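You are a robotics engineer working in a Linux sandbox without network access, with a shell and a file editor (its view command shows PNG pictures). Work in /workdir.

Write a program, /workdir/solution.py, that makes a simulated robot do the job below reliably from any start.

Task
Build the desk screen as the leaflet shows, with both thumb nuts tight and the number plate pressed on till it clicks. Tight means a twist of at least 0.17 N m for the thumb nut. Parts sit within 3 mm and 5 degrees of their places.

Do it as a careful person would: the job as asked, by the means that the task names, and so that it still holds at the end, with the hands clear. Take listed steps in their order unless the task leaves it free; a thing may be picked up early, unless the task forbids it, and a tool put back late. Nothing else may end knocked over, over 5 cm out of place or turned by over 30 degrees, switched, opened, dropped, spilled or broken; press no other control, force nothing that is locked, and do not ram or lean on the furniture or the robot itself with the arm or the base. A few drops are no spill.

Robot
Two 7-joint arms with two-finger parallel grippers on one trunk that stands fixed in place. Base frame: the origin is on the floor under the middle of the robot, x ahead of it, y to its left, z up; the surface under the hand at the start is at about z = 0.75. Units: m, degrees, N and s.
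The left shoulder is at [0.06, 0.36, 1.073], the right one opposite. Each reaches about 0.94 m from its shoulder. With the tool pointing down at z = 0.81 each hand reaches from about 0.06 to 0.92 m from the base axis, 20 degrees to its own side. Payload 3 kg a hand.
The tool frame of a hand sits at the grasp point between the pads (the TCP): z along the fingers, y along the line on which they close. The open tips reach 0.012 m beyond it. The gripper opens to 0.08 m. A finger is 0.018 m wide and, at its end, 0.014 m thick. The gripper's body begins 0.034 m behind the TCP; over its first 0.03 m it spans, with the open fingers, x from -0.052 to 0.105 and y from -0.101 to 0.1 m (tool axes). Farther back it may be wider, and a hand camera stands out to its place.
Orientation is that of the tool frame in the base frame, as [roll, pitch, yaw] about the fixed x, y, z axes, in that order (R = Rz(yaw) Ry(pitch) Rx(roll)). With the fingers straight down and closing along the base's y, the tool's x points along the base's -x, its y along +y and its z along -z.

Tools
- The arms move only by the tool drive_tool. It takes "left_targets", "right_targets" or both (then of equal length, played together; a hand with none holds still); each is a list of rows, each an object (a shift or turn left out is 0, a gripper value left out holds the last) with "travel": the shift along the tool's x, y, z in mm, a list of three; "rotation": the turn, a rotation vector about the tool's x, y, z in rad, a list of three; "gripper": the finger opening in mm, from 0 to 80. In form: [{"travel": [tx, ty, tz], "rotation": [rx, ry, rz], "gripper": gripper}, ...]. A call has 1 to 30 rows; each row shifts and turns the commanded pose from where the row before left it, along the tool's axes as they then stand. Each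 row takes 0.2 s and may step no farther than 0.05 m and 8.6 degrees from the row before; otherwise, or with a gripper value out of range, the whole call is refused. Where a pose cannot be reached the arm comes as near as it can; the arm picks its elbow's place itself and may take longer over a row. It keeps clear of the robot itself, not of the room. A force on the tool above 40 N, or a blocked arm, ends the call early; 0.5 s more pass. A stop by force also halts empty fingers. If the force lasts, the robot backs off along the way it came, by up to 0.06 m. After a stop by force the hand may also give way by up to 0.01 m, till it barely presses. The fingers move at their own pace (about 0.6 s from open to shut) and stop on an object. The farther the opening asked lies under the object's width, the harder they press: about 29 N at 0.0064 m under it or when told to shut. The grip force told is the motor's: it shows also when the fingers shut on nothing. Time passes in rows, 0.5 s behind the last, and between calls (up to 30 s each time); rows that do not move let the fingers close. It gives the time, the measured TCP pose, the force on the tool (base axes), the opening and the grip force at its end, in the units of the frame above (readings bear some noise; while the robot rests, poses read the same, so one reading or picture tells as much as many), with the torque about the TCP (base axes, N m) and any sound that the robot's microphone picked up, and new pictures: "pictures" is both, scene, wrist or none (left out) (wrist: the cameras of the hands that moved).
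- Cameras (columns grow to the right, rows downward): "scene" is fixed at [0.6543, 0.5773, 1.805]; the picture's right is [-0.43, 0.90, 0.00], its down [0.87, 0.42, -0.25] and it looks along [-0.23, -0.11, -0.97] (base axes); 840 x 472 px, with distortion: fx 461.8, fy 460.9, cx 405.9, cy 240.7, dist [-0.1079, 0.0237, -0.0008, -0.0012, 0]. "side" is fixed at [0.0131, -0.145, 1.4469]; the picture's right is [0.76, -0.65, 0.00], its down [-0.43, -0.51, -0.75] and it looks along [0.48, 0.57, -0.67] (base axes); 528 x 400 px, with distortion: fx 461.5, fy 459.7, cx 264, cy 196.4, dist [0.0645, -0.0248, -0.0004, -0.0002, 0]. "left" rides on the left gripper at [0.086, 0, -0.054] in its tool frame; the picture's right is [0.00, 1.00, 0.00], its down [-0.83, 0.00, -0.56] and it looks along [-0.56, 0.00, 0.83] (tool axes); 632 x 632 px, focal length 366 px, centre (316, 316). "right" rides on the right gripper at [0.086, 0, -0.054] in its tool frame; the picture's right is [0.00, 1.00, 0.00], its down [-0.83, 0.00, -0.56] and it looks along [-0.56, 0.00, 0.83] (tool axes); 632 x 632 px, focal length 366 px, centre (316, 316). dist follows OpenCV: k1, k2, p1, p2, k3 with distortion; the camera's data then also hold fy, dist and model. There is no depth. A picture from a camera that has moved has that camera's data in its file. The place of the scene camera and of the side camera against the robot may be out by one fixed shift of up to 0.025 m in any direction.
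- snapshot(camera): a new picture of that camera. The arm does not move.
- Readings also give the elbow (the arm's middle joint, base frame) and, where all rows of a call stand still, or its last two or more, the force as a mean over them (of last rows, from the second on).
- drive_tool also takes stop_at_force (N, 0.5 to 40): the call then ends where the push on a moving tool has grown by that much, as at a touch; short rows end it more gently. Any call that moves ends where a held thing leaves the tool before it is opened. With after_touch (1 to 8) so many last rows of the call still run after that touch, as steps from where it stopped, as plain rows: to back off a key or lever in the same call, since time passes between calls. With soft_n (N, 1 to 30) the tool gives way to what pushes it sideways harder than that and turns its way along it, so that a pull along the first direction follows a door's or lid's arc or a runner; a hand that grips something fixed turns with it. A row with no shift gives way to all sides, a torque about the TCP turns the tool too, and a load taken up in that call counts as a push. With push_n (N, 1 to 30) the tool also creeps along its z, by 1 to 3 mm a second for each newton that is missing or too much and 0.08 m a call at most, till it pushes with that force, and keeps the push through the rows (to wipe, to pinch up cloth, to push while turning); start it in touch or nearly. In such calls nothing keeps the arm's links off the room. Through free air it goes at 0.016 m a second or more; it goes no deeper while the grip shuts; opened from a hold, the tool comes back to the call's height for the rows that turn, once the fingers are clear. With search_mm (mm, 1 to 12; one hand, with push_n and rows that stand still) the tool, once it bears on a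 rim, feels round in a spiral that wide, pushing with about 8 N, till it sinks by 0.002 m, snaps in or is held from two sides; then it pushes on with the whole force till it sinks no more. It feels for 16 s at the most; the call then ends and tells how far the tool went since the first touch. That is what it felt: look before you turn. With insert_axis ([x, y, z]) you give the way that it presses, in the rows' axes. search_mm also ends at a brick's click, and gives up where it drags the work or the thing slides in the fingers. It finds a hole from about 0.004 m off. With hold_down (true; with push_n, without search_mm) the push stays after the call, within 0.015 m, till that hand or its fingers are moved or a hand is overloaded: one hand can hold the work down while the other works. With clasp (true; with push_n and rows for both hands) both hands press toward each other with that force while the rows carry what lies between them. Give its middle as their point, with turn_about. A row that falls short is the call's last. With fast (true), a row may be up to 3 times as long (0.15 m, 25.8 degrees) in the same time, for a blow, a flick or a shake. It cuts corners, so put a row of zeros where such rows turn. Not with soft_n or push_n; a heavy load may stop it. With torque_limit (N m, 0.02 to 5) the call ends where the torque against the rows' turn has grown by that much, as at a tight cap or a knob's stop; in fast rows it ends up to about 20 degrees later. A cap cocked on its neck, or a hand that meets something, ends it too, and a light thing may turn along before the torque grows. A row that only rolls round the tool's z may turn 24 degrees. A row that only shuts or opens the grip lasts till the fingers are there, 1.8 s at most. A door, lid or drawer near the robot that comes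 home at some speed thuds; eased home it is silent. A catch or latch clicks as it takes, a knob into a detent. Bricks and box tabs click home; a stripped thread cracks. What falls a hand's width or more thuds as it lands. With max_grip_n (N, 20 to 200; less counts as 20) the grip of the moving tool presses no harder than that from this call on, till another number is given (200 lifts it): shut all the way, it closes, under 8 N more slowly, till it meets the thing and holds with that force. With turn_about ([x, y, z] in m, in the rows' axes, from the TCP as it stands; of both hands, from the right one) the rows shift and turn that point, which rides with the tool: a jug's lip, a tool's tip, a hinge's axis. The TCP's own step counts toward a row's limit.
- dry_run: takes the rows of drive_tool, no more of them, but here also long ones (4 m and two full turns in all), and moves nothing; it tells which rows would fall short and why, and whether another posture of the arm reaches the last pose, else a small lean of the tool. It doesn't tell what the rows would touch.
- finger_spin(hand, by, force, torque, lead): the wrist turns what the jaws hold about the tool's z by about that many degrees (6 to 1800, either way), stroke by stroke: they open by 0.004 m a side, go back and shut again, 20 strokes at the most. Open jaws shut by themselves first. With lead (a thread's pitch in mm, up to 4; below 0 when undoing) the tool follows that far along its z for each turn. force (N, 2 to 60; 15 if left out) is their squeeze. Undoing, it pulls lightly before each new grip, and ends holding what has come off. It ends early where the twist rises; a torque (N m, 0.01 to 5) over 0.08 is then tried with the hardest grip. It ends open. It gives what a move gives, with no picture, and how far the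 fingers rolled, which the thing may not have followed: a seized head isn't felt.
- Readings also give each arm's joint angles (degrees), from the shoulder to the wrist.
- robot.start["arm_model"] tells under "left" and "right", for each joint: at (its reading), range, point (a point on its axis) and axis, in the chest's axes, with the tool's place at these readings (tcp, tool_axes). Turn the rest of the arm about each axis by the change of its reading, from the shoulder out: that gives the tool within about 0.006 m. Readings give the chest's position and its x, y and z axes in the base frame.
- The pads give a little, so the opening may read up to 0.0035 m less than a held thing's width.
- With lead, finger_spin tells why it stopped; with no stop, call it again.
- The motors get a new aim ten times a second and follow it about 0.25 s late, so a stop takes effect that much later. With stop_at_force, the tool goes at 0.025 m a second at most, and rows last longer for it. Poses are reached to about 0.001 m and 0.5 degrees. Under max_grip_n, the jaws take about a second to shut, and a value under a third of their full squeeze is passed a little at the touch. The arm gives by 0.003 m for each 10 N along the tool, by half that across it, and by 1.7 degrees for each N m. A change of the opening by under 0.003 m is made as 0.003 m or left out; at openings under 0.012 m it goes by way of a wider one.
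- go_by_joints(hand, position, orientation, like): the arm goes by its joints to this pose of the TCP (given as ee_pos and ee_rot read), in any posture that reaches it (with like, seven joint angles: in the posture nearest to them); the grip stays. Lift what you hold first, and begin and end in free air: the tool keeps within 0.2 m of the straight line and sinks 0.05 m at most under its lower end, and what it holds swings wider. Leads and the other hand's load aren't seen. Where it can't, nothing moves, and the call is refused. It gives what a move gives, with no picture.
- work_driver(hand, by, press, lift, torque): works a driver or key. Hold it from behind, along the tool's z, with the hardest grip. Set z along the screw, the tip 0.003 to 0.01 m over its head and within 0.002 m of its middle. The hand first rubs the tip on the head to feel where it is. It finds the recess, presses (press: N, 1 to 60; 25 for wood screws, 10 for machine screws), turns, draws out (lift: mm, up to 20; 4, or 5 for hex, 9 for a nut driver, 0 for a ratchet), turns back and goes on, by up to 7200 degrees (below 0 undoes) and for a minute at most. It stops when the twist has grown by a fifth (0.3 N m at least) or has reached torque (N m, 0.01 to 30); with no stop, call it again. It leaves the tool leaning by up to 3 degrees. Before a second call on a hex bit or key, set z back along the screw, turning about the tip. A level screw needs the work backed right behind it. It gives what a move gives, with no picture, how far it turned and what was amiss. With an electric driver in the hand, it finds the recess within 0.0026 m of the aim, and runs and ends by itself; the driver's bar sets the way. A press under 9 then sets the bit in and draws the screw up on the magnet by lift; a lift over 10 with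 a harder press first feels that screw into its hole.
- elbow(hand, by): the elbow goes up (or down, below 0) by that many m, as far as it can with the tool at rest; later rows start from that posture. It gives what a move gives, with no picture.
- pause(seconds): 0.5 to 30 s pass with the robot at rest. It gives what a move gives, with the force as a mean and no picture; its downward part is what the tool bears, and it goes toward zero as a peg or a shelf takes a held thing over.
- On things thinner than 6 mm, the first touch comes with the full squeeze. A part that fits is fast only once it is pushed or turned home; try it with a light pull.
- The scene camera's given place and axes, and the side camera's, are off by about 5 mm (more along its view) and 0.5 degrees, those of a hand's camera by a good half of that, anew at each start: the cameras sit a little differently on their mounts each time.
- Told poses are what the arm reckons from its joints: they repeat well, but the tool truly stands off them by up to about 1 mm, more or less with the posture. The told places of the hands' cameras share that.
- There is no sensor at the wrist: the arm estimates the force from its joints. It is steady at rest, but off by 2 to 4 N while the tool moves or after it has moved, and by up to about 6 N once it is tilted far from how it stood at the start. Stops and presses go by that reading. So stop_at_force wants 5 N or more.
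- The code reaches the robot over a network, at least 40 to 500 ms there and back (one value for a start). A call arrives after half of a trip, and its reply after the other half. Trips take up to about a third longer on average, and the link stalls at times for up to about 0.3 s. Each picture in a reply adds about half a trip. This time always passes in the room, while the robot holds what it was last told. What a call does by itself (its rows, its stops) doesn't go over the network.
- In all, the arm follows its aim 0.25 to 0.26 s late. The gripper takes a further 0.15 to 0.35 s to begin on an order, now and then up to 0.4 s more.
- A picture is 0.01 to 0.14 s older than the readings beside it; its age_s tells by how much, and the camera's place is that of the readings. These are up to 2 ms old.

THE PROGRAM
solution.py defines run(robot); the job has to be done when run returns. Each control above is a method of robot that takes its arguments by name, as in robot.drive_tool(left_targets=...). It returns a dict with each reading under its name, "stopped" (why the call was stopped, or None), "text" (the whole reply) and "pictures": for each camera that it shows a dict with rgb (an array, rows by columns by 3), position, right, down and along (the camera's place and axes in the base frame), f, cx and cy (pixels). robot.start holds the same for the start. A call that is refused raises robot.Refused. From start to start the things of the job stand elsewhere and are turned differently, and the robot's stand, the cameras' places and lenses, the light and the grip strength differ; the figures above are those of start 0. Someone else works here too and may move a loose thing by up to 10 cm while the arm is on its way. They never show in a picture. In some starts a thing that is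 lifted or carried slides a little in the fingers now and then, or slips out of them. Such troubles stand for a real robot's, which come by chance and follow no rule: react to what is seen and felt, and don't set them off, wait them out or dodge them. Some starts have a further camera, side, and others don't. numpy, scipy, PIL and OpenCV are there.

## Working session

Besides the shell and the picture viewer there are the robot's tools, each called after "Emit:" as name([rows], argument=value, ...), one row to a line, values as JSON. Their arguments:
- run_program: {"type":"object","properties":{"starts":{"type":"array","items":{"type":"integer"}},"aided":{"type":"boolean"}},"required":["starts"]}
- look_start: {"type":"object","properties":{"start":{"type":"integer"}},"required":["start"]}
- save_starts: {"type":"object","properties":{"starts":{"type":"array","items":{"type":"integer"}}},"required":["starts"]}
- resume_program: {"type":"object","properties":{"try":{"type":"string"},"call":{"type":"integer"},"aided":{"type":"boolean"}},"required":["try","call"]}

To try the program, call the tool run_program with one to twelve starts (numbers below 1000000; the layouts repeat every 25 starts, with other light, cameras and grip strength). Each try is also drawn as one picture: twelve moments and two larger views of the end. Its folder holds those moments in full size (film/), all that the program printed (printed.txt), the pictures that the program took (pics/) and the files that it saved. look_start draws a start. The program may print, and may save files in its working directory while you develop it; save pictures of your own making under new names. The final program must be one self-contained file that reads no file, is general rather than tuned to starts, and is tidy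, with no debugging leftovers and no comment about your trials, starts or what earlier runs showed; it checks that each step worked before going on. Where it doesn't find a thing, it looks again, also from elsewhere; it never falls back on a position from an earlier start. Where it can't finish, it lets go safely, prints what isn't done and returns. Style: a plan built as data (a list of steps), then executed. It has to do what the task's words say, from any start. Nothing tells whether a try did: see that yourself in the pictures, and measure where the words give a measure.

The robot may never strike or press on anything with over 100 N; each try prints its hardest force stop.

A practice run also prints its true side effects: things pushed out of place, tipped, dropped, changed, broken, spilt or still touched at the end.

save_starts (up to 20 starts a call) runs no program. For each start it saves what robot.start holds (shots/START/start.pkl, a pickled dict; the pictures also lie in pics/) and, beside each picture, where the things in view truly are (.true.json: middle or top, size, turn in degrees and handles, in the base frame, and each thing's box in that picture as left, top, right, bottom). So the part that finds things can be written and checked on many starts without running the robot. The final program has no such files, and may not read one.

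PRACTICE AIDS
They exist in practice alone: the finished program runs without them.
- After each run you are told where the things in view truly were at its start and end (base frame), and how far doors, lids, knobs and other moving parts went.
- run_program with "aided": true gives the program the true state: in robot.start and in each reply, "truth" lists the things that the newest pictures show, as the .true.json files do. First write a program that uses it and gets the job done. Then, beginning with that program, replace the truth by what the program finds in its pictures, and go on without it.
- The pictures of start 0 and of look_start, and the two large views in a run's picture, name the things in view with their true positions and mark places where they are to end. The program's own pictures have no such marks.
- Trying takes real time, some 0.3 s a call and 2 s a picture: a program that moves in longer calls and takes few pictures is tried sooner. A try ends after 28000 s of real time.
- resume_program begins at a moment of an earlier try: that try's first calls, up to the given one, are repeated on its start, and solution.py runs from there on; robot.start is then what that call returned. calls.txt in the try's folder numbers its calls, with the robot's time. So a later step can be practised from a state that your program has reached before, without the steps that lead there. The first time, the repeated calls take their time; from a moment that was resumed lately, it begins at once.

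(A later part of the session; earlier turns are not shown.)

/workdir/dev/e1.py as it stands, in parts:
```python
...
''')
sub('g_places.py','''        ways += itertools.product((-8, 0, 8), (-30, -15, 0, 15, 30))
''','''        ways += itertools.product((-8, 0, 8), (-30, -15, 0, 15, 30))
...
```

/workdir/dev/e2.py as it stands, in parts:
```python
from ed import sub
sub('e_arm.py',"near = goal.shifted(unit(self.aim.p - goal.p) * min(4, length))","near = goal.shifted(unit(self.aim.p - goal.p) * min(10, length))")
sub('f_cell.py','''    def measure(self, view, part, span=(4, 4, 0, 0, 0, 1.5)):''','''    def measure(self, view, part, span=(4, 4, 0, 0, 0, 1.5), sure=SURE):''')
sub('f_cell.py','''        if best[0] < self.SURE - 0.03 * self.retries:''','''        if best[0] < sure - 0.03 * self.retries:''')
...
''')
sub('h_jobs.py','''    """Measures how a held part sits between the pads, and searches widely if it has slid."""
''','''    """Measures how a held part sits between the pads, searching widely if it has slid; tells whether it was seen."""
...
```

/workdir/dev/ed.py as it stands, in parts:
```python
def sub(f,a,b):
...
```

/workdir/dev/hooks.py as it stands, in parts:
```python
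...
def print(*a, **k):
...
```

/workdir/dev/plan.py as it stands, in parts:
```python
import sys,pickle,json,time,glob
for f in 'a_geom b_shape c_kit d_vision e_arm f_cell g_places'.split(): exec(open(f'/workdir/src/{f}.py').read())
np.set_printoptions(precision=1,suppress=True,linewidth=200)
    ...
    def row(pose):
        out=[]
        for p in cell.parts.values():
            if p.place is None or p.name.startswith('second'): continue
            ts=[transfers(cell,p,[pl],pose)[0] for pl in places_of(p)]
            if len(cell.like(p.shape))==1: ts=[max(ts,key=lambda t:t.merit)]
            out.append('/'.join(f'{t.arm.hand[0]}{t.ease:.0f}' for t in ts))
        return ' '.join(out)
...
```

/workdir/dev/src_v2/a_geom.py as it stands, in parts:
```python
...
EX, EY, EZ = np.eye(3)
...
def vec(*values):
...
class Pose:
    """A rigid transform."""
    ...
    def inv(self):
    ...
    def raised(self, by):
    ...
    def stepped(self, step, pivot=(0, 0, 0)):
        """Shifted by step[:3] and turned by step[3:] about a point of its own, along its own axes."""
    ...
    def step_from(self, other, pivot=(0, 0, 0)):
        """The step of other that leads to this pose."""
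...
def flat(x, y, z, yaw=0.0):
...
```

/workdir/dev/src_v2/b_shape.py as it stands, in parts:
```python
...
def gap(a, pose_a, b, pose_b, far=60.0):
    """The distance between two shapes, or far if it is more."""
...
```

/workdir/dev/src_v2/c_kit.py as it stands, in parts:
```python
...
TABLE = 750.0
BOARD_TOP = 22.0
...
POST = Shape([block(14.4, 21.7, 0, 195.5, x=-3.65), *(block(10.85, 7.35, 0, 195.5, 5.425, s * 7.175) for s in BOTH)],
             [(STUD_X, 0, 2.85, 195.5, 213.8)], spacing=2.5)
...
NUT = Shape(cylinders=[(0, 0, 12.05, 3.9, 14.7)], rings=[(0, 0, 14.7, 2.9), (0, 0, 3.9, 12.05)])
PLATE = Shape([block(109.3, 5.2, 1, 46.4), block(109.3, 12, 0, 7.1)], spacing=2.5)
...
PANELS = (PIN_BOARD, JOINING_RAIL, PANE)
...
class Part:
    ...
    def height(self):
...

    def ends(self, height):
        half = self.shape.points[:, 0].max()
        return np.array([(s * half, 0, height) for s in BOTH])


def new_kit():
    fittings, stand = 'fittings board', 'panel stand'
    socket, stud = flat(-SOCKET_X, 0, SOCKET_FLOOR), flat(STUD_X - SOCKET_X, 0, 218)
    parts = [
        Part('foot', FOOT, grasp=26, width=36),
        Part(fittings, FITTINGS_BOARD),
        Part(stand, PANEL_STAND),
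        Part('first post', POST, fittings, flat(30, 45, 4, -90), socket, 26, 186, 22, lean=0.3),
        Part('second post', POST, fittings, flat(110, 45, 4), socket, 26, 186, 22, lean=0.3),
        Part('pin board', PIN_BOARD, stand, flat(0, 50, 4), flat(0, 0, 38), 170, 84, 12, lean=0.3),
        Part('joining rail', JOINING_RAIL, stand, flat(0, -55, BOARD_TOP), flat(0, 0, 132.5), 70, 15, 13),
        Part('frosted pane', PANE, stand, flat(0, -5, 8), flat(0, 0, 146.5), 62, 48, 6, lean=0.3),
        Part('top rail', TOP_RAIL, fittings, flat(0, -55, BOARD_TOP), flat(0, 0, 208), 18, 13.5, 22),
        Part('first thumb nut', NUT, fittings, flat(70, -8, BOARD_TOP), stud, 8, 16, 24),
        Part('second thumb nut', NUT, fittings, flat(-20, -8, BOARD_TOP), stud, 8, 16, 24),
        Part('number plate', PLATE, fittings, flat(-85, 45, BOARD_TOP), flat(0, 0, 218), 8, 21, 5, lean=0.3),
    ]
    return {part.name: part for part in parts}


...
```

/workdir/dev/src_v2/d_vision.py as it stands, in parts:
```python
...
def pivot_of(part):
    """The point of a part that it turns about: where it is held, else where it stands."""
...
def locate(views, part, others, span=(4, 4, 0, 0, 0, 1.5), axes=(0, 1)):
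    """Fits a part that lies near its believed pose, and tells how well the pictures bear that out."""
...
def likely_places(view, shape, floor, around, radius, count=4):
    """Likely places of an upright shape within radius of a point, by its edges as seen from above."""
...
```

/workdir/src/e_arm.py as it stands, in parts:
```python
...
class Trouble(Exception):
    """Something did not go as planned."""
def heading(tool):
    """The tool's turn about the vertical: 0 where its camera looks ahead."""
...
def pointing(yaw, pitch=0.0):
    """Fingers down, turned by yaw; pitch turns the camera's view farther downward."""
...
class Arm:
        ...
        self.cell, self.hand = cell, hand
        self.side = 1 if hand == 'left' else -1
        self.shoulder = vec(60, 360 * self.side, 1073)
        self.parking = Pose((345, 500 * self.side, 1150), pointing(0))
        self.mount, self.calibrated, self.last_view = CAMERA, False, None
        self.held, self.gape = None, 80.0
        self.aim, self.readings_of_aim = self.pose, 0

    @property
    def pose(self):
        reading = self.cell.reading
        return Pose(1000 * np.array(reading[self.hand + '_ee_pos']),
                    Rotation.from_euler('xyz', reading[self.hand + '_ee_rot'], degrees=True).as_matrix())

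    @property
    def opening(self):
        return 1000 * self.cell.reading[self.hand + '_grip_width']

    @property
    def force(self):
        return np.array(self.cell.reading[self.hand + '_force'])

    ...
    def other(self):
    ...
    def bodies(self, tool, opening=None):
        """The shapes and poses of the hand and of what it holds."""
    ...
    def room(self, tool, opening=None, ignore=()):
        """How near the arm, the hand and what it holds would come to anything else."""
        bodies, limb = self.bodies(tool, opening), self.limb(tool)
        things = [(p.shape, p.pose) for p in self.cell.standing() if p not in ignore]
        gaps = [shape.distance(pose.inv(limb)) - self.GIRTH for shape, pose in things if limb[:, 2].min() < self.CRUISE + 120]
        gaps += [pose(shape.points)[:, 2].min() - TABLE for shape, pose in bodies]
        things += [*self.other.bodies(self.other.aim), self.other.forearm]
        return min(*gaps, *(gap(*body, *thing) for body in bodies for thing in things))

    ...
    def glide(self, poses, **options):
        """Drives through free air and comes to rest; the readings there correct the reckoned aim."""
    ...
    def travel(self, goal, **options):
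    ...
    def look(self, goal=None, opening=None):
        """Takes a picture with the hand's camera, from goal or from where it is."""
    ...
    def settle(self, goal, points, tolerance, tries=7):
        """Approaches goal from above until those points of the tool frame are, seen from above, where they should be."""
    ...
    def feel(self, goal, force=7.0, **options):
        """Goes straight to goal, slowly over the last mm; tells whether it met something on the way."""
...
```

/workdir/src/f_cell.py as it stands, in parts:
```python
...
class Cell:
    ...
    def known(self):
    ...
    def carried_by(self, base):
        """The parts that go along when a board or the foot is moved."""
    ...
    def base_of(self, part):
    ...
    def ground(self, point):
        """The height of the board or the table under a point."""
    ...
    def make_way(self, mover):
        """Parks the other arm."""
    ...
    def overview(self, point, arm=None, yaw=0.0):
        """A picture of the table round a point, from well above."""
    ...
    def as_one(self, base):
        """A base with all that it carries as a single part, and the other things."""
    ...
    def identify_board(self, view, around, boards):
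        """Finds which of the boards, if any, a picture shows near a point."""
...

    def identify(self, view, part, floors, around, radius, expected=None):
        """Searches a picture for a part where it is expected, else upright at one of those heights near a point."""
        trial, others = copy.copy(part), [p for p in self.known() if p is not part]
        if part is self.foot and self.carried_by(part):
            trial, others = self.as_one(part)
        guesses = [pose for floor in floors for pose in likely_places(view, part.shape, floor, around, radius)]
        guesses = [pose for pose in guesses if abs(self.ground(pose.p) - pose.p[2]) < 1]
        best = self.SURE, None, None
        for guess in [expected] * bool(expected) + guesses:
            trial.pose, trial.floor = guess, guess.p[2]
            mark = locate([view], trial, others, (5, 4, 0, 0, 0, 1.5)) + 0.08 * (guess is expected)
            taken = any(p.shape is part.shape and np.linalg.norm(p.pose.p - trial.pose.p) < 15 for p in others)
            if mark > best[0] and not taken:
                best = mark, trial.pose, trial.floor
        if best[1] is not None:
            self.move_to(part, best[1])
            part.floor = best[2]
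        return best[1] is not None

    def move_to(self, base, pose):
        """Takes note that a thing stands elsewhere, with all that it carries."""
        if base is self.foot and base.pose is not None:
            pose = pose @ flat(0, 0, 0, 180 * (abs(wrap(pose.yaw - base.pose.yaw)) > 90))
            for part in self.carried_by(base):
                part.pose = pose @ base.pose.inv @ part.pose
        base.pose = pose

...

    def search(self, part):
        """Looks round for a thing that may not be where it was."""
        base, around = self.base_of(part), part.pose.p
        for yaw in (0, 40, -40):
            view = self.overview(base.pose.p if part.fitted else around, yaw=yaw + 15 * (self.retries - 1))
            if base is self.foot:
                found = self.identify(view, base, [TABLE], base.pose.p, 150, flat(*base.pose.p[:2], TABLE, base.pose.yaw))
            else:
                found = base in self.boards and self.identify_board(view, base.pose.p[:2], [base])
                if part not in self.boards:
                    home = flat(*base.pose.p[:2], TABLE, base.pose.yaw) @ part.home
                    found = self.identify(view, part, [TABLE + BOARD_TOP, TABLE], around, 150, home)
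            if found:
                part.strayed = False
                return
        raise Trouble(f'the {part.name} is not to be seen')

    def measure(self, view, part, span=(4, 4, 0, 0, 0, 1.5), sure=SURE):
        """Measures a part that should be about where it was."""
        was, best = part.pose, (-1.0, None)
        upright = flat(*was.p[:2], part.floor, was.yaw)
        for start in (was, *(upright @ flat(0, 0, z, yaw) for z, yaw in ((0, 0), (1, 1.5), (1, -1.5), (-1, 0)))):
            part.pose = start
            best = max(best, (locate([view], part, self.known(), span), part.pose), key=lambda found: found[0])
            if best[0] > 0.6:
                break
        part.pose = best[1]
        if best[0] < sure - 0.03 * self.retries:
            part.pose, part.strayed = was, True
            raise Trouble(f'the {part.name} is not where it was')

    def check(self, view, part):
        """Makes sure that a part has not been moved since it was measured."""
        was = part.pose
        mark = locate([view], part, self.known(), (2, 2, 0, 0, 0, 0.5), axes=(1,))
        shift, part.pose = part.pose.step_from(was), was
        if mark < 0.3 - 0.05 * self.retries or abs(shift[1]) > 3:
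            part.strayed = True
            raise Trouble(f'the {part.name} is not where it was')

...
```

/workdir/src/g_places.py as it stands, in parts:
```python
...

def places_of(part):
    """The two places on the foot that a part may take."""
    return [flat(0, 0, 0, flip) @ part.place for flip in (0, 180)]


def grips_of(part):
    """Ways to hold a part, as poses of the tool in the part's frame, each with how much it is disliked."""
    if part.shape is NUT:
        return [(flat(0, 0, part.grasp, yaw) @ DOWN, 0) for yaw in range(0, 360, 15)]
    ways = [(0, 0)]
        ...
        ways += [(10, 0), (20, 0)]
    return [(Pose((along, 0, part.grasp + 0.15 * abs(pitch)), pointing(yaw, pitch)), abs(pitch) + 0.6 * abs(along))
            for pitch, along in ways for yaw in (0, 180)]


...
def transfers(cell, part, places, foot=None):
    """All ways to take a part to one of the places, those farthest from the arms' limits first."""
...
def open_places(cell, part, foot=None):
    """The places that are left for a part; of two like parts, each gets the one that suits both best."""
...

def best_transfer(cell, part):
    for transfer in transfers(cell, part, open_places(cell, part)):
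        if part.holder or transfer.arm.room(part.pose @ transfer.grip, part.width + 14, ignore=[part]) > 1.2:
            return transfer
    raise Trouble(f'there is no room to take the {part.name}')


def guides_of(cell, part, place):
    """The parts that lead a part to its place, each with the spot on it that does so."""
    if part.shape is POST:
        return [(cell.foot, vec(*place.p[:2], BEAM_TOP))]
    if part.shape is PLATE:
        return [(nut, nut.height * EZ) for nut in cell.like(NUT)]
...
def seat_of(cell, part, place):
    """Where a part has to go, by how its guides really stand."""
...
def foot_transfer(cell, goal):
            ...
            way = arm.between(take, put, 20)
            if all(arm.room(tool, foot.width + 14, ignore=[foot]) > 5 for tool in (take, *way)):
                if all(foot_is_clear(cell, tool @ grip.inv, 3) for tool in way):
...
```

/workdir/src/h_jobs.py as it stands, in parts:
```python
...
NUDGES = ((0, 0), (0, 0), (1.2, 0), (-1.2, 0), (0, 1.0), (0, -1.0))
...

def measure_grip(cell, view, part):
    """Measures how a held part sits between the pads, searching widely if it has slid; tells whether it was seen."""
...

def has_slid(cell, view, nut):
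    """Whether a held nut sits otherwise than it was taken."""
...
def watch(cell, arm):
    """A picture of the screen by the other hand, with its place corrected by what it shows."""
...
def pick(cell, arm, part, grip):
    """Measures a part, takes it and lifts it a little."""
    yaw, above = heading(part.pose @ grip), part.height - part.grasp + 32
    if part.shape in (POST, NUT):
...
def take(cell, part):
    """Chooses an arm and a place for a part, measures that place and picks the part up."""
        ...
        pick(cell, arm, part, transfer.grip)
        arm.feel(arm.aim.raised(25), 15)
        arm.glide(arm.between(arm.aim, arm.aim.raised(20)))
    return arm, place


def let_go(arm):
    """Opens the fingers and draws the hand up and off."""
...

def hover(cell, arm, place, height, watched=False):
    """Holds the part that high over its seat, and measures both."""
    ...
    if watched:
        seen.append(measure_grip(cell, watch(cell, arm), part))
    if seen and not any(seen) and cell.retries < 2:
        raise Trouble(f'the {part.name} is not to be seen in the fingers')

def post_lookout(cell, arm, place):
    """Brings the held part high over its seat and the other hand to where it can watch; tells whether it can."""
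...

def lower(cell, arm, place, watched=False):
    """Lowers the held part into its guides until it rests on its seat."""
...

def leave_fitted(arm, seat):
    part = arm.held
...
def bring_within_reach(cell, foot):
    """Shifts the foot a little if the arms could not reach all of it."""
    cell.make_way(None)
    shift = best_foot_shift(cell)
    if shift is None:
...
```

```bash
cd /workdir && cat > dev/e3.py <<'EOF'
from ed import sub
import re
def between(f,a,b,new):
    f='/workdir/src/'+f; s=open(f).read(); i=s.index(a); j=s.index(b,i); open(f,'w').write(s[:i]+new+s[j:])
sub('e_arm.py','''        things += [*self.other.bodies(self.other.aim), self.other.forearm]
''','''        if self.other not in ignore:
            things += [*self.other.bodies(self.other.aim), self.other.forearm]
''')
sub('c_kit.py',"170, 84, 12, lean=0.3","170, 76, 12, lean=0.3")
sub('c_kit.py',"62, 48, 6, lean=0.3","62, 35, 6, lean=0.3")
sub('g_places.py','''    return [(Pose((along, 0, part.grasp + 0.15 * abs(pitch)), pointing(yaw, pitch)), abs(pitch) + 0.6 * abs(along))
            for pitch, along in ways for yaw in (0, 180)]
''','''    height = lambda pitch: max(part.grasp + 0.15 * abs(pitch), part.height - 28 - 1.9 * pitch, part.height - 28 + pitch)
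    return [(Pose((along, 0, height(pitch)), pointing(yaw, pitch)), abs(pitch) + 0.6 * abs(along))
            for pitch, along in ways for yaw in (0, 180)]
''')
between('g_places.py','def best_transfer','def guides_of','''def best_transfer(cell, part):
    """The best transfer that leaves the hand room at both ends."""
    for transfer in transfers(cell, part, open_places(cell, part)):
        arm, grip = transfer.arm, transfer.grip
        room = lambda pose: arm.room(pose @ grip, part.width + 14, ignore=[part, arm.other])
        if part.holder or (transfer.ease > -8 and room(part.pose) > 1.2 and room(cell.foot.pose @ transfer.place) > 3.5):
            return transfer
    part.strayed = True
    raise Trouble(f'neither hand can get at the {part.name}')


''')
sub('g_places.py',"ignore=[foot]) > 5","ignore=[foot, arm.other]) > 5")
sub('h_jobs.py','''    cell.make_way(None)
    shift = best''','''    shift = best''')
sub('f_cell.py',"if mark < 0.3 - 0.05 * self.retries or abs","if mark < 0.42 - 0.05 * self.retries or abs")
between('f_cell.py','    def identify(self','    def move_to','''    def identify(self, view, part, floors, around, radius, expected=()):
        """Searches a picture for a part where it may be expected, and upright at one of those heights near a point."""
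        trial, others = copy.copy(part), [p for p in self.known() if p is not part]
        if part is self.foot and self.carried_by(part):
            trial, others = self.as_one(part)
        guesses = [pose for floor in floors for pose in likely_places(view, part.shape, floor, around, radius)]
        guesses = [pose for pose in guesses if abs(self.ground(pose.p) - pose.p[2]) < 1]
        best = self.SURE + (0 if part is self.foot else 0.2 - 0.03 * self.retries), None, None
        for guess in (*expected, *guesses):
            trial.pose, trial.floor = guess, guess.p[2]
            mark = locate([view], trial, others, (5, 4, 0, 0, 0, 1.5)) + 0.15 * (guess in expected)
            rivals = [p for p in others if (p.shape is part.shape if guess in expected else p not in self.boards)]
            if mark > best[0] and all(gap(part.shape, trial.pose, p.shape, p.pose) > 0.5 for p in rivals):
                best = mark, trial.pose, trial.floor
        if best[1] is not None:
            self.move_to(part, best[1])
            part.floor = best[2]
        return best[1] is not None

''')
between('f_cell.py','    def search(self','    def measure(self','''    def search(self, part):
        """Looks round for a thing that may not be where it was; what has slipped may have fallen into its place."""
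        base, around = self.base_of(part), part.pose.p
        for yaw in (0, 40, -40):
            view = self.overview(base.pose.p if part.fitted else around, yaw=yaw + 15 * (self.retries - 1))
            if base is self.foot:
                found = self.identify(view, base, [TABLE], base.pose.p, 150, [flat(*base.pose.p[:2], TABLE, base.pose.yaw)])
            else:
                found = base in self.boards and self.identify_board(view, base.pose.p[:2], [base])
                if part not in self.boards:
                    home = flat(*base.pose.p[:2], TABLE, base.pose.yaw) @ part.home
                    seats = [self.foot.pose @ place for place in part.places if part.shape is not NUT]
                    seats = [seat for seat in seats if np.linalg.norm((seat.p - around)[:2]) < 25]
                    found = self.identify(view, part, [TABLE + BOARD_TOP, TABLE], around, 150, [home, *seats])
                    part.fitted = found and part.shape is not PLATE and any(part.floor == seat.p[2] for seat in seats)
            if found:
                part.strayed = False
                return
        raise Trouble(f'the {part.name} is not to be seen')

''')
sub('c_kit.py','''    def ends(self, height):''','''    @property
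    def places(self):
        """The two places on the foot that it may take."""
        return [flat(0, 0, 0, flip) @ self.place for flip in (0, 180)]

    def ends(self, height):''')
between('g_places.py','def places_of','def grips_of','')
s=open('/workdir/src/g_places.py').read().replace('places_of(part)','part.places'); open('/workdir/src/g_places.py','w').write(s)
between('h_jobs.py','def measure_grip','def has_slid','''def fit_grip(cell, view, part, starts, span):
    """The best fit of a held part from those starts (along, down, pitch): its mark and pose. Staying put is favoured."""
    was, found = part.pose, []
    for along, down, pitch in starts:
        part.pose = was.stepped(vec(along, 0, -down, 0, pitch, 0), was.inv.p)
        mark = locate([view], part, cell.known(), span, axes=())
        found.append((mark - 0.12 * any((along, down, pitch)), part.pose))
    part.pose = was
    return max(found, key=lambda fit: fit[0])


def measure_grip(cell, view, part):
    """Measures how a held part sits between the pads, searching widely if it has slid; tells whether it was seen."""
    span = 4, 0, 4, 0, 2, 0
    mark, pose = fit_grip(cell, view, part, itertools.product([0], range(0, 25, 6), [0]), span)
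    if mark < 0.45:
        mark, pose = fit_grip(cell, view, part, itertools.product((-7, 0, 7), range(0, 25, 6), range(-16, 17, 4)), span)
    if mark > 0.3:
        part.pose = pose
    return mark > 0.3


def slid_by(cell, view, part):
    """How much lower than believed a held part hangs in the fingers."""
    _, pose = fit_grip(cell, view, part, itertools.product([0], range(0, 25, 4), [0]), (1.5, 0, 2, 0, 0, 0))
    return -pose.step_from(part.pose, pivot_of(part))[2]


''')
sub('h_jobs.py','''    """Measures a part, takes it and lifts it a little."""
    yaw, above = heading(part.pose @ grip), part.height - part.grasp + 32''','''    """Measures a part and closes the fingers on it."""
    yaw, above = heading(part.pose @ grip), part.height - part.grasp + 32''')
sub('h_jobs.py','''        arm.feel(arm.aim.raised(25), 15)
        arm.glide(arm.between(arm.aim, arm.aim.raised(20)))
    return arm, place
''','''        lift(cell, arm)
    return arm, place


def lift(cell, arm):
    """Lifts the held part a little; if it slides in the fingers, it is set down again to be taken anew."""
    part, low = arm.held, arm.aim
    arm.feel(low.raised(25), 15, picture=True)
    drop = slid_by(cell, arm.view(), part)
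    print('[dbg] lift', part.name, round(drop, 1))
    if drop > 4.5 + cell.retries:
        arm.feel(low.raised(min(drop, 25) - 3))
        let_go(arm)
        part.pose, part.strayed = part.origin, True
        raise Trouble(f'the {part.name} slid in the fingers')
    arm.glide(arm.between(arm.aim, low.raised(45)))
''')
between('h_jobs.py','def hover','def post_lookout','''def regauge(cell, arm, watched):
    """Measures the grip by the watching hand's camera or by the hand's own, which shows of a panel only its height."""
    part = arm.held
    view = watch(cell, arm) if watched else arm.look()
    if watched or part.shape not in PANELS:
        return measure_grip(cell, view, part)
    drop = slid_by(cell, view, part)
    part.pose = part.pose @ Pose(-drop * (drop > 3) * EZ)
    return True


def hover(cell, arm, place, watched):
    """Holds the part over its guides and measures how it sits, and a post's socket too."""
    part = arm.held
    arm.travel(seat_of(cell, part, place).raised(part.entry + (14 if watched else 26)) @ part.pose.inv)
    seen = watched and part.shape not in PANELS and regauge(cell, arm, False)
    seen = regauge(cell, arm, watched) or seen
    if not seen and cell.retries < 2:
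        raise Trouble(f'the {part.name} is not to be seen in the fingers')
    if part.shape is POST:
        cell.measure(arm.last_view, cell.foot, (2, 2, 0, 0, 0, 0.5))


''')
between('h_jobs.py','def lower','def leave_fitted','''def enter(cell, arm, tool, watched):
    """Feels the held part into its guides; tells whether it went in, and did not catch with one end and tip."""
    part, held = arm.held, arm.held.pose
    arm.settle(tool.raised(part.entry + 4), held(part.ends(0)), 0.5)
    if arm.feel(tool.raised(max(part.entry - 5, 3))):
        return False
    if part.shape is not POST:
        regauge(cell, arm, watched)
    return abs(part.pose.step_from(held)[4]) < 0.6 + 0.2 * cell.retries


def lower(cell, arm, place, watched=False):
    """Lowers the held part into its guides until it rests on its seat."""
    part = arm.held
    for nudge in NUDGES:
        hover(cell, arm, place, watched)
        seat = seat_of(cell, part, place)
        tool = seat @ flat(*nudge, 0) @ part.pose.inv
        proud = lambda: (arm.pose @ part.pose).p[2] - seat.p[2]
        if enter(cell, arm, tool, watched):
            if not arm.feel(tool.raised(-4)) or proud() > 1.5:
                regauge(cell, arm, watched)
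            if proud() < 4:
                return seat
        arm.feel(tool.raised(part.entry + 14), 15)
    raise Trouble(f'the {part.name} does not go in')


''')
sub('h_jobs.py',"        measure_grip(cell, watch(cell, arm), part)\n    return bool(lookout)","        regauge(cell, arm, True)\n    return bool(lookout)")
EOF
cd dev && python3 e3.py && sed -i 's/places_of(p)/p.places/' plan.py && cd .. && dev/mk.sh && python3 dev/plan.py 0 1 2 3 4 5 6 7 8 9 10 11 12 13 14 | grep -v "^[0-9]"
```

```text
1792 solution.py
       fir:l45 L132 sec:l45 L160 pin:l45 L114 joi:l45 L50 fro:l45 L71 top:l45 L120 fir:l45 L93 sec:l45 L89 num:l45 L68
    -> [ 0. 15. -6.] l21/l24 l45 l45 l45 l45 l34/l45 l45 left 45 pitch 0 [14, 14]
       fir:l21 L132 sec:l45 L257 pin:l45 L158 joi:l45 L99 fro:l45 L144 top:l45 L124 fir:l34 L118 sec:l45 L116 num:l45 L108
       fir:l45 L132 sec:l45 L271 pin:l45 L141 joi:l45 L70 fro:l45 L95 top:l45 L123 fir:l45 L117 sec:l45 L116 num:l45 L166
    -> [ 0.  0. 12.] r32/r45 l45 l45 l45 r45 r45/r45 r45 left 45 pitch 0 [14, 14]
       fir:r45 L132 sec:r45 L270 pin:l45 L118 joi:l45 L47 fro:l45 L72 top:r45 L119 fir:r45 L104 sec:r45 L92 num:l45 L30
       fir:l36 L132 sec:l45 L235 pin:l45 L158 joi:l45 L121 fro:l45 L166 top:l45 L128 fir:l45 L119 sec:l45 L118 num:l45 L60
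       fir:l45 L132 sec:l45 L174 pin:l45 L150 joi:l45 L45 fro:l45 L90 top:l45 L116 fir:l45 L117 sec:l45 L115 num:l45 L116
       fir:l45 L132 sec:l45 L193 pin:l45 L158 joi:l45 L101 fro:l45 L149 top:l45 L124 fir:l45 L117 sec:l45 L89 num:l45 L48
       fir:l45 L132 sec:l45 L197 pin:l45 L159 joi:l45 L88 fro:l45 L124 top:l45 L115 fir:l45 L118 sec:l45 L115 num:l45 L99
    -> [-30. -30. -12.] r30/r45 l45 l45 l45 r45 r22/r45 l45 left 45 pitch 0 [14, 14]
       fir:r30 L132 sec:r45 L268 pin:l45 L160 joi:l45 L121 fro:l45 L166 top:r45 L130 fir:r45 L118 sec:r22 L120 num:l45 L45
    -> [-45.   0. -18.] r45/r21 l31 l38 l43 r45 l45/r16 r45 left 6 pitch 20 [12, 12]
       fir:r21 L132 sec:r45 L165 pin:l17 L120(first L121 e31) joi:l38 L22 fro:l43 L65 top:r45 L140 fir:l45 L107 sec:r16 L107 num:r45 L53
       fir:r45 L132 sec:r45 L232 pin:l45 L159 joi:l45 L119 fro:l45 L166 top:r45 L119 fir:r39 L115 sec:r45 L115 num:l45 L45
       fir:r45 L132 sec:r45 L182 pin:l45 L159 joi:l45 L89 fro:l45 L133 top:r45 L132 fir:r38 L119 sec:r45 L121 num:l45 L90
       fir:r45 L132 sec:r45 L271 pin:l45 L104 joi:l45 L10 fro:l45 L46 top:r45 L114 fir:r45 L106 sec:r45 L115 num:l45 L153
       fir:l45 L132 sec:l45 L220 pin:l45 L158 joi:l45 L121 fro:l45 L166 top:l45 L123 fir:l45 L117 sec:l45 L116 num:l45 L77
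       fir:r45 L132 sec:r45 L162 pin:l45 L159 joi:l45 L112 fro:l45 L150 top:r45 L128 fir:r45 L117 sec:l45 L67 num:l45 L24
```

```bash
cd /workdir && wc -l src/*.py && cat dev/mk.sh && ls dev runs | head -100
```

```text
   95 src/a_geom.py
  110 src/b_shape.py
  115 src/c_kit.py
  301 src/d_vision.py
  255 src/e_arm.py
  316 src/f_cell.py
  132 src/g_places.py
  330 src/h_jobs.py
   69 src/i_plan.py
 1723 total
#!/bin/bash
# mk.sh [final | extra dev files]
cd /workdir
if [ "$1" = final ]; then cat src/*.py > solution.py; else cat src/*.py dev/hooks.py "$@" > solution.py; fi
python3 -m py_compile solution.py && wc -l solution.py
dev:
base.py
crop.py
e1.py
e2.py
e3.py
e4.py
e5.py
ed.py
fing.pkl
fing.py
hooks.py
lg.sh
m.png
m2.png
m3.png
meas.py
meas0.pkl
meas0_cam.pkl
mk.sh
mos.py
ov
plan.py
rp.py
src_v1
src_v2
summ.py
t2.py
t3.py
t5.py
t6.py
t_vis.py
x1.py
x2.py

runs:
003_start0
004_start0
005_start0
006_start0
007_start0
008_start0
009_start0
010_start0
010_start3
010_start5
010_start8
011_start0
011_start2
011_start3
011_start4
011_start5
011_start6
012_start0
013_start0
014_start0
015_start0
016_start0
017_start1
017_start4
017_start8
017_start9
018_start10
018_start11
018_start12
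018_start13
018_start14
018_start2
018_start25
018_start3
018_start5
018_start6
018_start7
018_start9
019_start9
020_start26
020_start27
020_start28
020_start29
020_start30
020_start31
020_start32
020_start33
020_start34
020_start35
020_start36
020_start9
```

```bash
cd /workdir && cat src/h_jobs.py
```

```text
# ---------------------------------------------------------------- taking and placing

NUDGES = ((0, 0), (0, 0), (1.2, 0), (-1.2, 0), (0, 1.0), (0, -1.0))
TIGHT = 0.28        # N m on a thumb nut, well over the 0.17 that it must have


def fit_grip(cell, view, part, starts, span):
    """The best fit of a held part from those starts (along, down, pitch): its mark and pose. Staying put is favoured."""
    was, found = part.pose, []
    for along, down, pitch in starts:
        part.pose = was.stepped(vec(along, 0, -down, 0, pitch, 0), was.inv.p)
        mark = locate([view], part, cell.known(), span, axes=())
        found.append((mark - 0.12 * any((along, down, pitch)), part.pose))
    part.pose = was
    return max(found, key=lambda fit: fit[0])


def measure_grip(cell, view, part):
    """Measures how a held part sits between the pads, searching widely if it has slid; tells whether it was seen."""
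    span = 4, 0, 4, 0, 2, 0
    mark, pose = fit_grip(cell, view, part, itertools.product([0], range(0, 25, 6), [0]), span)
    if mark < 0.45:
        mark, pose = fit_grip(cell, view, part, itertools.product((-7, 0, 7), range(0, 25, 6), range(-16, 17, 4)), span)
    if mark > 0.3:
        part.pose = pose
    return mark > 0.3


def slid_by(cell, view, part):
    """How much lower than believed a held part hangs in the fingers."""
    _, pose = fit_grip(cell, view, part, itertools.product([0], range(0, 25, 4), [0]), (1.5, 0, 2, 0, 0, 0))
    return -pose.step_from(part.pose, pivot_of(part))[2]


def has_slid(cell, view, nut):
    """Whether a held nut sits otherwise than it was taken."""
    was = nut.pose
    slide([view], nut, cell.known(), (0, 0, 6, 0, 0, 0))
    mark, moved = support([view], nut, cell.known(), ()), np.linalg.norm(nut.pose.p - was.p)
    print('[dbg] nut slid', round(mark, 2), nut.pose.p - was.p)
    nut.pose = was
    return mark < 0.2 or moved > 1.5 + 0.3 * cell.retries


def watch(cell, arm):
    """A picture of the screen by the other hand, with its place corrected by what it shows."""
    view = arm.other.look()
    if not cell.orient(view):
        cell.foot.strayed = True
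        raise Trouble('the screen is not where it was')
    return view


def pick(cell, arm, part, grip):
    """Measures a part and closes the fingers on it."""
    yaw, above = heading(part.pose @ grip), part.height - part.grasp + 32
    if part.shape in (POST, NUT):
        cell.study(arm, [yaw], [(part, [min(part.height, POST_TOP) * EZ])])
    else:
        cell.study(arm, [yaw - 90, yaw + 90], [(part, part.ends(part.height))])
    cell.check(arm.look((part.pose @ grip).raised(above), part.width + 14), part)
    tool = part.pose @ grip
    arm.settle(tool.raised(above), np.zeros((1, 3)), 0.5)
    part.strayed = True
    if arm.feel(tool, 8):
        raise Trouble(f'the hand met something over the {part.name}')
    arm.grip(0)
    if not -4 < arm.opening - part.width < 2:
        raise Trouble(f'the {part.name} is not in the fingers')
    part.origin, part.pose = part.pose, Pose(arm.pose.inv(tool.p) * (1, 0, 1)) @ grip.inv
    part.holder, part.strayed, arm.held = arm, False, part


def take(cell, part):
    """Chooses an arm and a place for a part, measures that place and picks the part up."""
    transfer = best_transfer(cell, part)
    arm, place = transfer.arm, transfer.place
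    cell.calibrate(arm)
    sights = [(guide, [spot]) for guide, spot in guides_of(cell, part, place)]
    cell.study(arm, [heading(cell.foot.pose @ place @ transfer.grip)], sights)
    if not part.holder:
        pick(cell, arm, part, transfer.grip)
        lift(cell, arm)
    return arm, place


def lift(cell, arm):
    """Lifts the held part a little; if it slides in the fingers, it is set down again to be taken anew."""
    part, low = arm.held, arm.aim
    arm.feel(low.raised(25), 15, picture=True)
    drop = slid_by(cell, arm.view(), part)
    print('[dbg] lift', part.name, round(drop, 1))
    if drop > 4.5 + cell.retries:
        arm.feel(low.raised(min(drop, 25) - 3))
        let_go(arm)
        part.pose, part.strayed = part.origin, True
        raise Trouble(f'the {part.name} slid in the fingers')
    arm.glide(arm.between(arm.aim, low.raised(45)))


def let_go(arm):
    """Opens the fingers and draws the hand up and off."""
    part = arm.part_with()
    arm.grip(part.width + 14)
    arm.glide(arm.between(arm.aim, arm.aim.raised(part.height - part.grasp + 35), 20))


def put_back(arm):
    """Sets the held part down where it was taken from."""
    part = arm.held
    tool = part.origin @ part.pose.inv
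    arm.travel(tool.raised(45))
    arm.settle(tool.raised(24), part.pose(part.ends(0)), 0.5)
    arm.feel(tool.raised(-3))
    let_go(arm)
    part.pose, part.strayed = part.origin, True


def regauge(cell, arm, watched):
    """Measures the grip by the watching hand's camera or by the hand's own, which shows of a panel only its height."""
    part = arm.held
    view = watch(cell, arm) if watched else arm.look()
    if watched or part.shape not in PANELS:
        return measure_grip(cell, view, part)
    drop = slid_by(cell, view, part)
    part.pose = part.pose @ Pose(-drop * (drop > 3) * EZ)
    return True


def hover(cell, arm, place, watched):
    """Holds the part over its guides and measures how it sits, and a post's socket too."""
    part = arm.held
    arm.travel(seat_of(cell, part, place).raised(part.entry + (14 if watched else 26)) @ part.pose.inv)
    seen = watched and part.shape not in PANELS and regauge(cell, arm, False)
    seen = regauge(cell, arm, watched) or seen
    if not seen and cell.retries < 2:
        raise Trouble(f'the {part.name} is not to be seen in the fingers')
    if part.shape is POST:
        cell.measure(arm.last_view, cell.foot, (2, 2, 0, 0, 0, 0.5))


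def post_lookout(cell, arm, place):
    """Brings the held part high over its seat and the other hand to where it can watch; tells whether it can."""
    part = arm.held
    arm.travel(seat_of(cell, part, place).raised(part.entry + 40) @ part.pose.inv)
    lookout = cell.lookout(arm.other, part, part.ends(0))
    if lookout:
        arm.other.glide(arm.other.route(lookout), opening=80)
        regauge(cell, arm, True)
    return bool(lookout)


def enter(cell, arm, tool, watched):
    """Feels the held part into its guides; tells whether it went in, and did not catch with one end and tip."""
    part, held = arm.held, arm.held.pose
    arm.settle(tool.raised(part.entry + 4), held(part.ends(0)), 0.5)
    if arm.feel(tool.raised(max(part.entry - 5, 3))):
        return False
    if part.shape is not POST:
        regauge(cell, arm, watched)
    return abs(part.pose.step_from(held)[4]) < 0.6 + 0.2 * cell.retries


def lower(cell, arm, place, watched=False):
    """Lowers the held part into its guides until it rests on its seat."""
    part = arm.held
    for nudge in NUDGES:
        hover(cell, arm, place, watched)
        seat = seat_of(cell, part, place)
        tool = seat @ flat(*nudge, 0) @ part.pose.inv
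        proud = lambda: (arm.pose @ part.pose).p[2] - seat.p[2]
        if enter(cell, arm, tool, watched):
            if not arm.feel(tool.raised(-4)) or proud() > 1.5:
                regauge(cell, arm, watched)
            if proud() < 4:
                return seat
        arm.feel(tool.raised(part.entry + 14), 15)
    raise Trouble(f'the {part.name} does not go in')


def leave_fitted(arm, seat):
    part = arm.held
    part.fitted, part.floor = True, seat.p[2]
    let_go(arm)
    part.pose = seat


def check_height(cell, arm, part, watched):
    """Makes sure, by a picture from the side, that a part stands on its seat."""
    if not watched:
        across = [cell.foot.pose.yaw + 90, cell.foot.pose.yaw - 90]
        arm.travel(cell.vantage(arm, across, part, part.ends(part.height)), opening=80)
    view, seat = watch(cell, arm if watched else arm.other), part.pose
    slide([view], part, cell.known(), (0, 1.5, 2, 0, 0, 0))
    mark = support([view], part, cell.known(), (2,))
    print('[dbg] height', part.name, round(mark, 2), part.pose.step_from(seat))
    part.pose = seat
    if mark < 0.3 - 0.04 * cell.retries:
        raise Trouble(f'the {part.name} is not to be seen in its place')


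# ---------------------------------------------------------------- the steps

def find_kit(cell, _):
    cell.survey()


def bring_within_reach(cell, foot):
    """Shifts the foot a little if the arms could not reach all of it."""
    shift = best_foot_shift(cell)
    if shift is None:
        return
    arm = shift.arm
    cell.calibrate(arm)
    pick(cell, arm, foot, shift.grip)
    start, end = arm.aim, shift.place @ foot.pose.inv
    try:
        arm.glide([*arm.between(start, start.raised(10), 3), *arm.between(start.raised(10), end.raised(10), 8)])
    finally:
        if arm.held:
            arm.feel(arm.aim.raised(start.p[2] - arm.aim.p[2]), 15)
            let_go(arm)
    foot.pose = flat(*foot.pose.p[:2], TABLE, foot.pose.yaw)
    cell.measure(cell.overview(foot.pose.p, arm), foot, (8, 8, 0, 0, 0, 4))


def stand_post(cell, post):
    if not post.fitted:
        arm, place = take(cell, post)
        leave_fitted(arm, lower(cell, arm, place))
    arm = cell.calibrated_arm(post.pose.p)
    cell.study(arm, [heading(arm.aim)], [(post, [POST_TOP * EZ])])


def slot_in(cell, part):
    arm, watched = cell.calibrated_arm(cell.foot.pose.p), False
    if not part.fitted:
        arm, place = take(cell, part)
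        watched = post_lookout(cell, arm, place)
        leave_fitted(arm, lower(cell, arm, place, watched))
    check_height(cell, arm, part, watched)


def start_nut(cell, nut):
    """Sets a nut on its stud and gives it the first three quarters of a turn without letting go."""
    arm, place = take(cell, nut)
    place = wound_back(cell, arm, place)
    for nudge in NUDGES:
        view = arm.look(seat_of(cell, nut, place).raised(30) @ nut.pose.inv)
        if has_slid(cell, view, nut):
            break
        cell.measure(view, guides_of(cell, nut, place)[0][0], (2, 2, 0, 0, 0, 0.5), sure=0.33)
        seat = seat_of(cell, nut, place)
        tool = seat @ flat(*nudge, 0) @ nut.pose.inv
        arm.settle(tool.raised(nut.entry + 5), nut.pose.p[None], 0.4)
        arm.feel(tool, 5)
        print('[dbg] nut height', arm.pose.p[2] - tool.p[2])
        if 3 < arm.pose.p[2] - tool.p[2] < nut.entry + 0.4 + 0.2 * cell.retries:
            arm.twist(270, push_n=4)
            print('[dbg] nut height after', arm.pose.p[2] - tool.p[2])
            arm.part_with()
            nut.pose, nut.floor, nut.fitted = seat, seat.p[2], True
            return arm
        arm.feel(tool.raised(30), 15)
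    put_back(arm)
    raise Trouble(f'the {nut.name} has to be taken anew')


def wound_back(cell, arm, place):
    """A nut's place, turned so that the wrist has most of its range ahead of it."""
    seat = cell.foot.pose @ place
    return place @ flat(0, 0, 0, arm.bearing(seat.p) + 140 - 45 * arm.side - heading(seat @ arm.held.pose.inv))


def reach_nut(cell, nut):
    """Brings open fingers round a nut that is on its stud."""
    arm = cell.calibrated_arm(nut.pose.p)
    yaw = arm.bearing(nut.pose.p)
    post = min(cell.like(POST), key=lambda p: np.linalg.norm(p.pose.p - nut.pose.p))
    cell.study(arm, [yaw], [(post, [POST_TOP * EZ])])
    tool = Pose((*post.pose((STUD_X, 0, STUD_TOP))[:2], nut.floor + nut.grasp + 2), pointing(yaw))
    arm.travel(tool.raised(40), opening=nut.width + 14)
    if arm.feel(tool, 8):
        raise Trouble(f'the hand met something over the {nut.name}')
    return arm


def screw_on(cell, nut):
    arm = reach_nut(cell, nut) if nut.fitted else start_nut(cell, nut)
    for spin, turns in enumerate((2, 2, 2.5, 1, 1, 1)):
        reply = cell.note(cell.robot.finger_spin(hand=arm.hand, by=360 * turns, force=15, torque=TIGHT, lead=1.0))
        arm.reckon_anew()
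        if reply['stopped'] or spin >= 2:
            arm.grip(0)
            if arm.opening < nut.width - 5:
                nut.pose, nut.floor, nut.fitted, nut.strayed = flat(*nut.pose.p[:2], TABLE), TABLE, False, True
                raise Trouble(f'the {nut.name} came off its stud')
            resisted = 'torque' in (arm.twist(24, 1.5, torque_limit=TIGHT + 0.04) or '')
            arm.grip(nut.width + 14)
            if resisted:
                break
    else:
        raise Trouble(f'the {nut.name} does not get tight')
    arm.glide(arm.between(arm.aim, arm.aim.raised(35), 20))
    cell.study(arm, [heading(arm.aim)], [(nut, [nut.height * EZ])])
    print('[dbg] nut', nut.pose.p)


def press_on(cell, plate):
    arm, watched = cell.calibrated_arm(cell.foot.pose.p), False
    if not plate.fitted:
        arm, place = take(cell, plate)
        watched = post_lookout(cell, arm, place)
        cell.sounds.clear()
        seat = lower(cell, arm, place, watched)
        for push in (24, 28, 30):
            arm.call([{}] * 14, push_n=push)
            if cell.sounds:
                break
        else:
            raise Trouble(f'the {plate.name} does not click')
        arm.call([{}] * 8, push_n=2)
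        leave_fitted(arm, seat)
    check_height(cell, arm, plate, watched)


def clear_hands(cell, _):
    cell.make_way(None)
```

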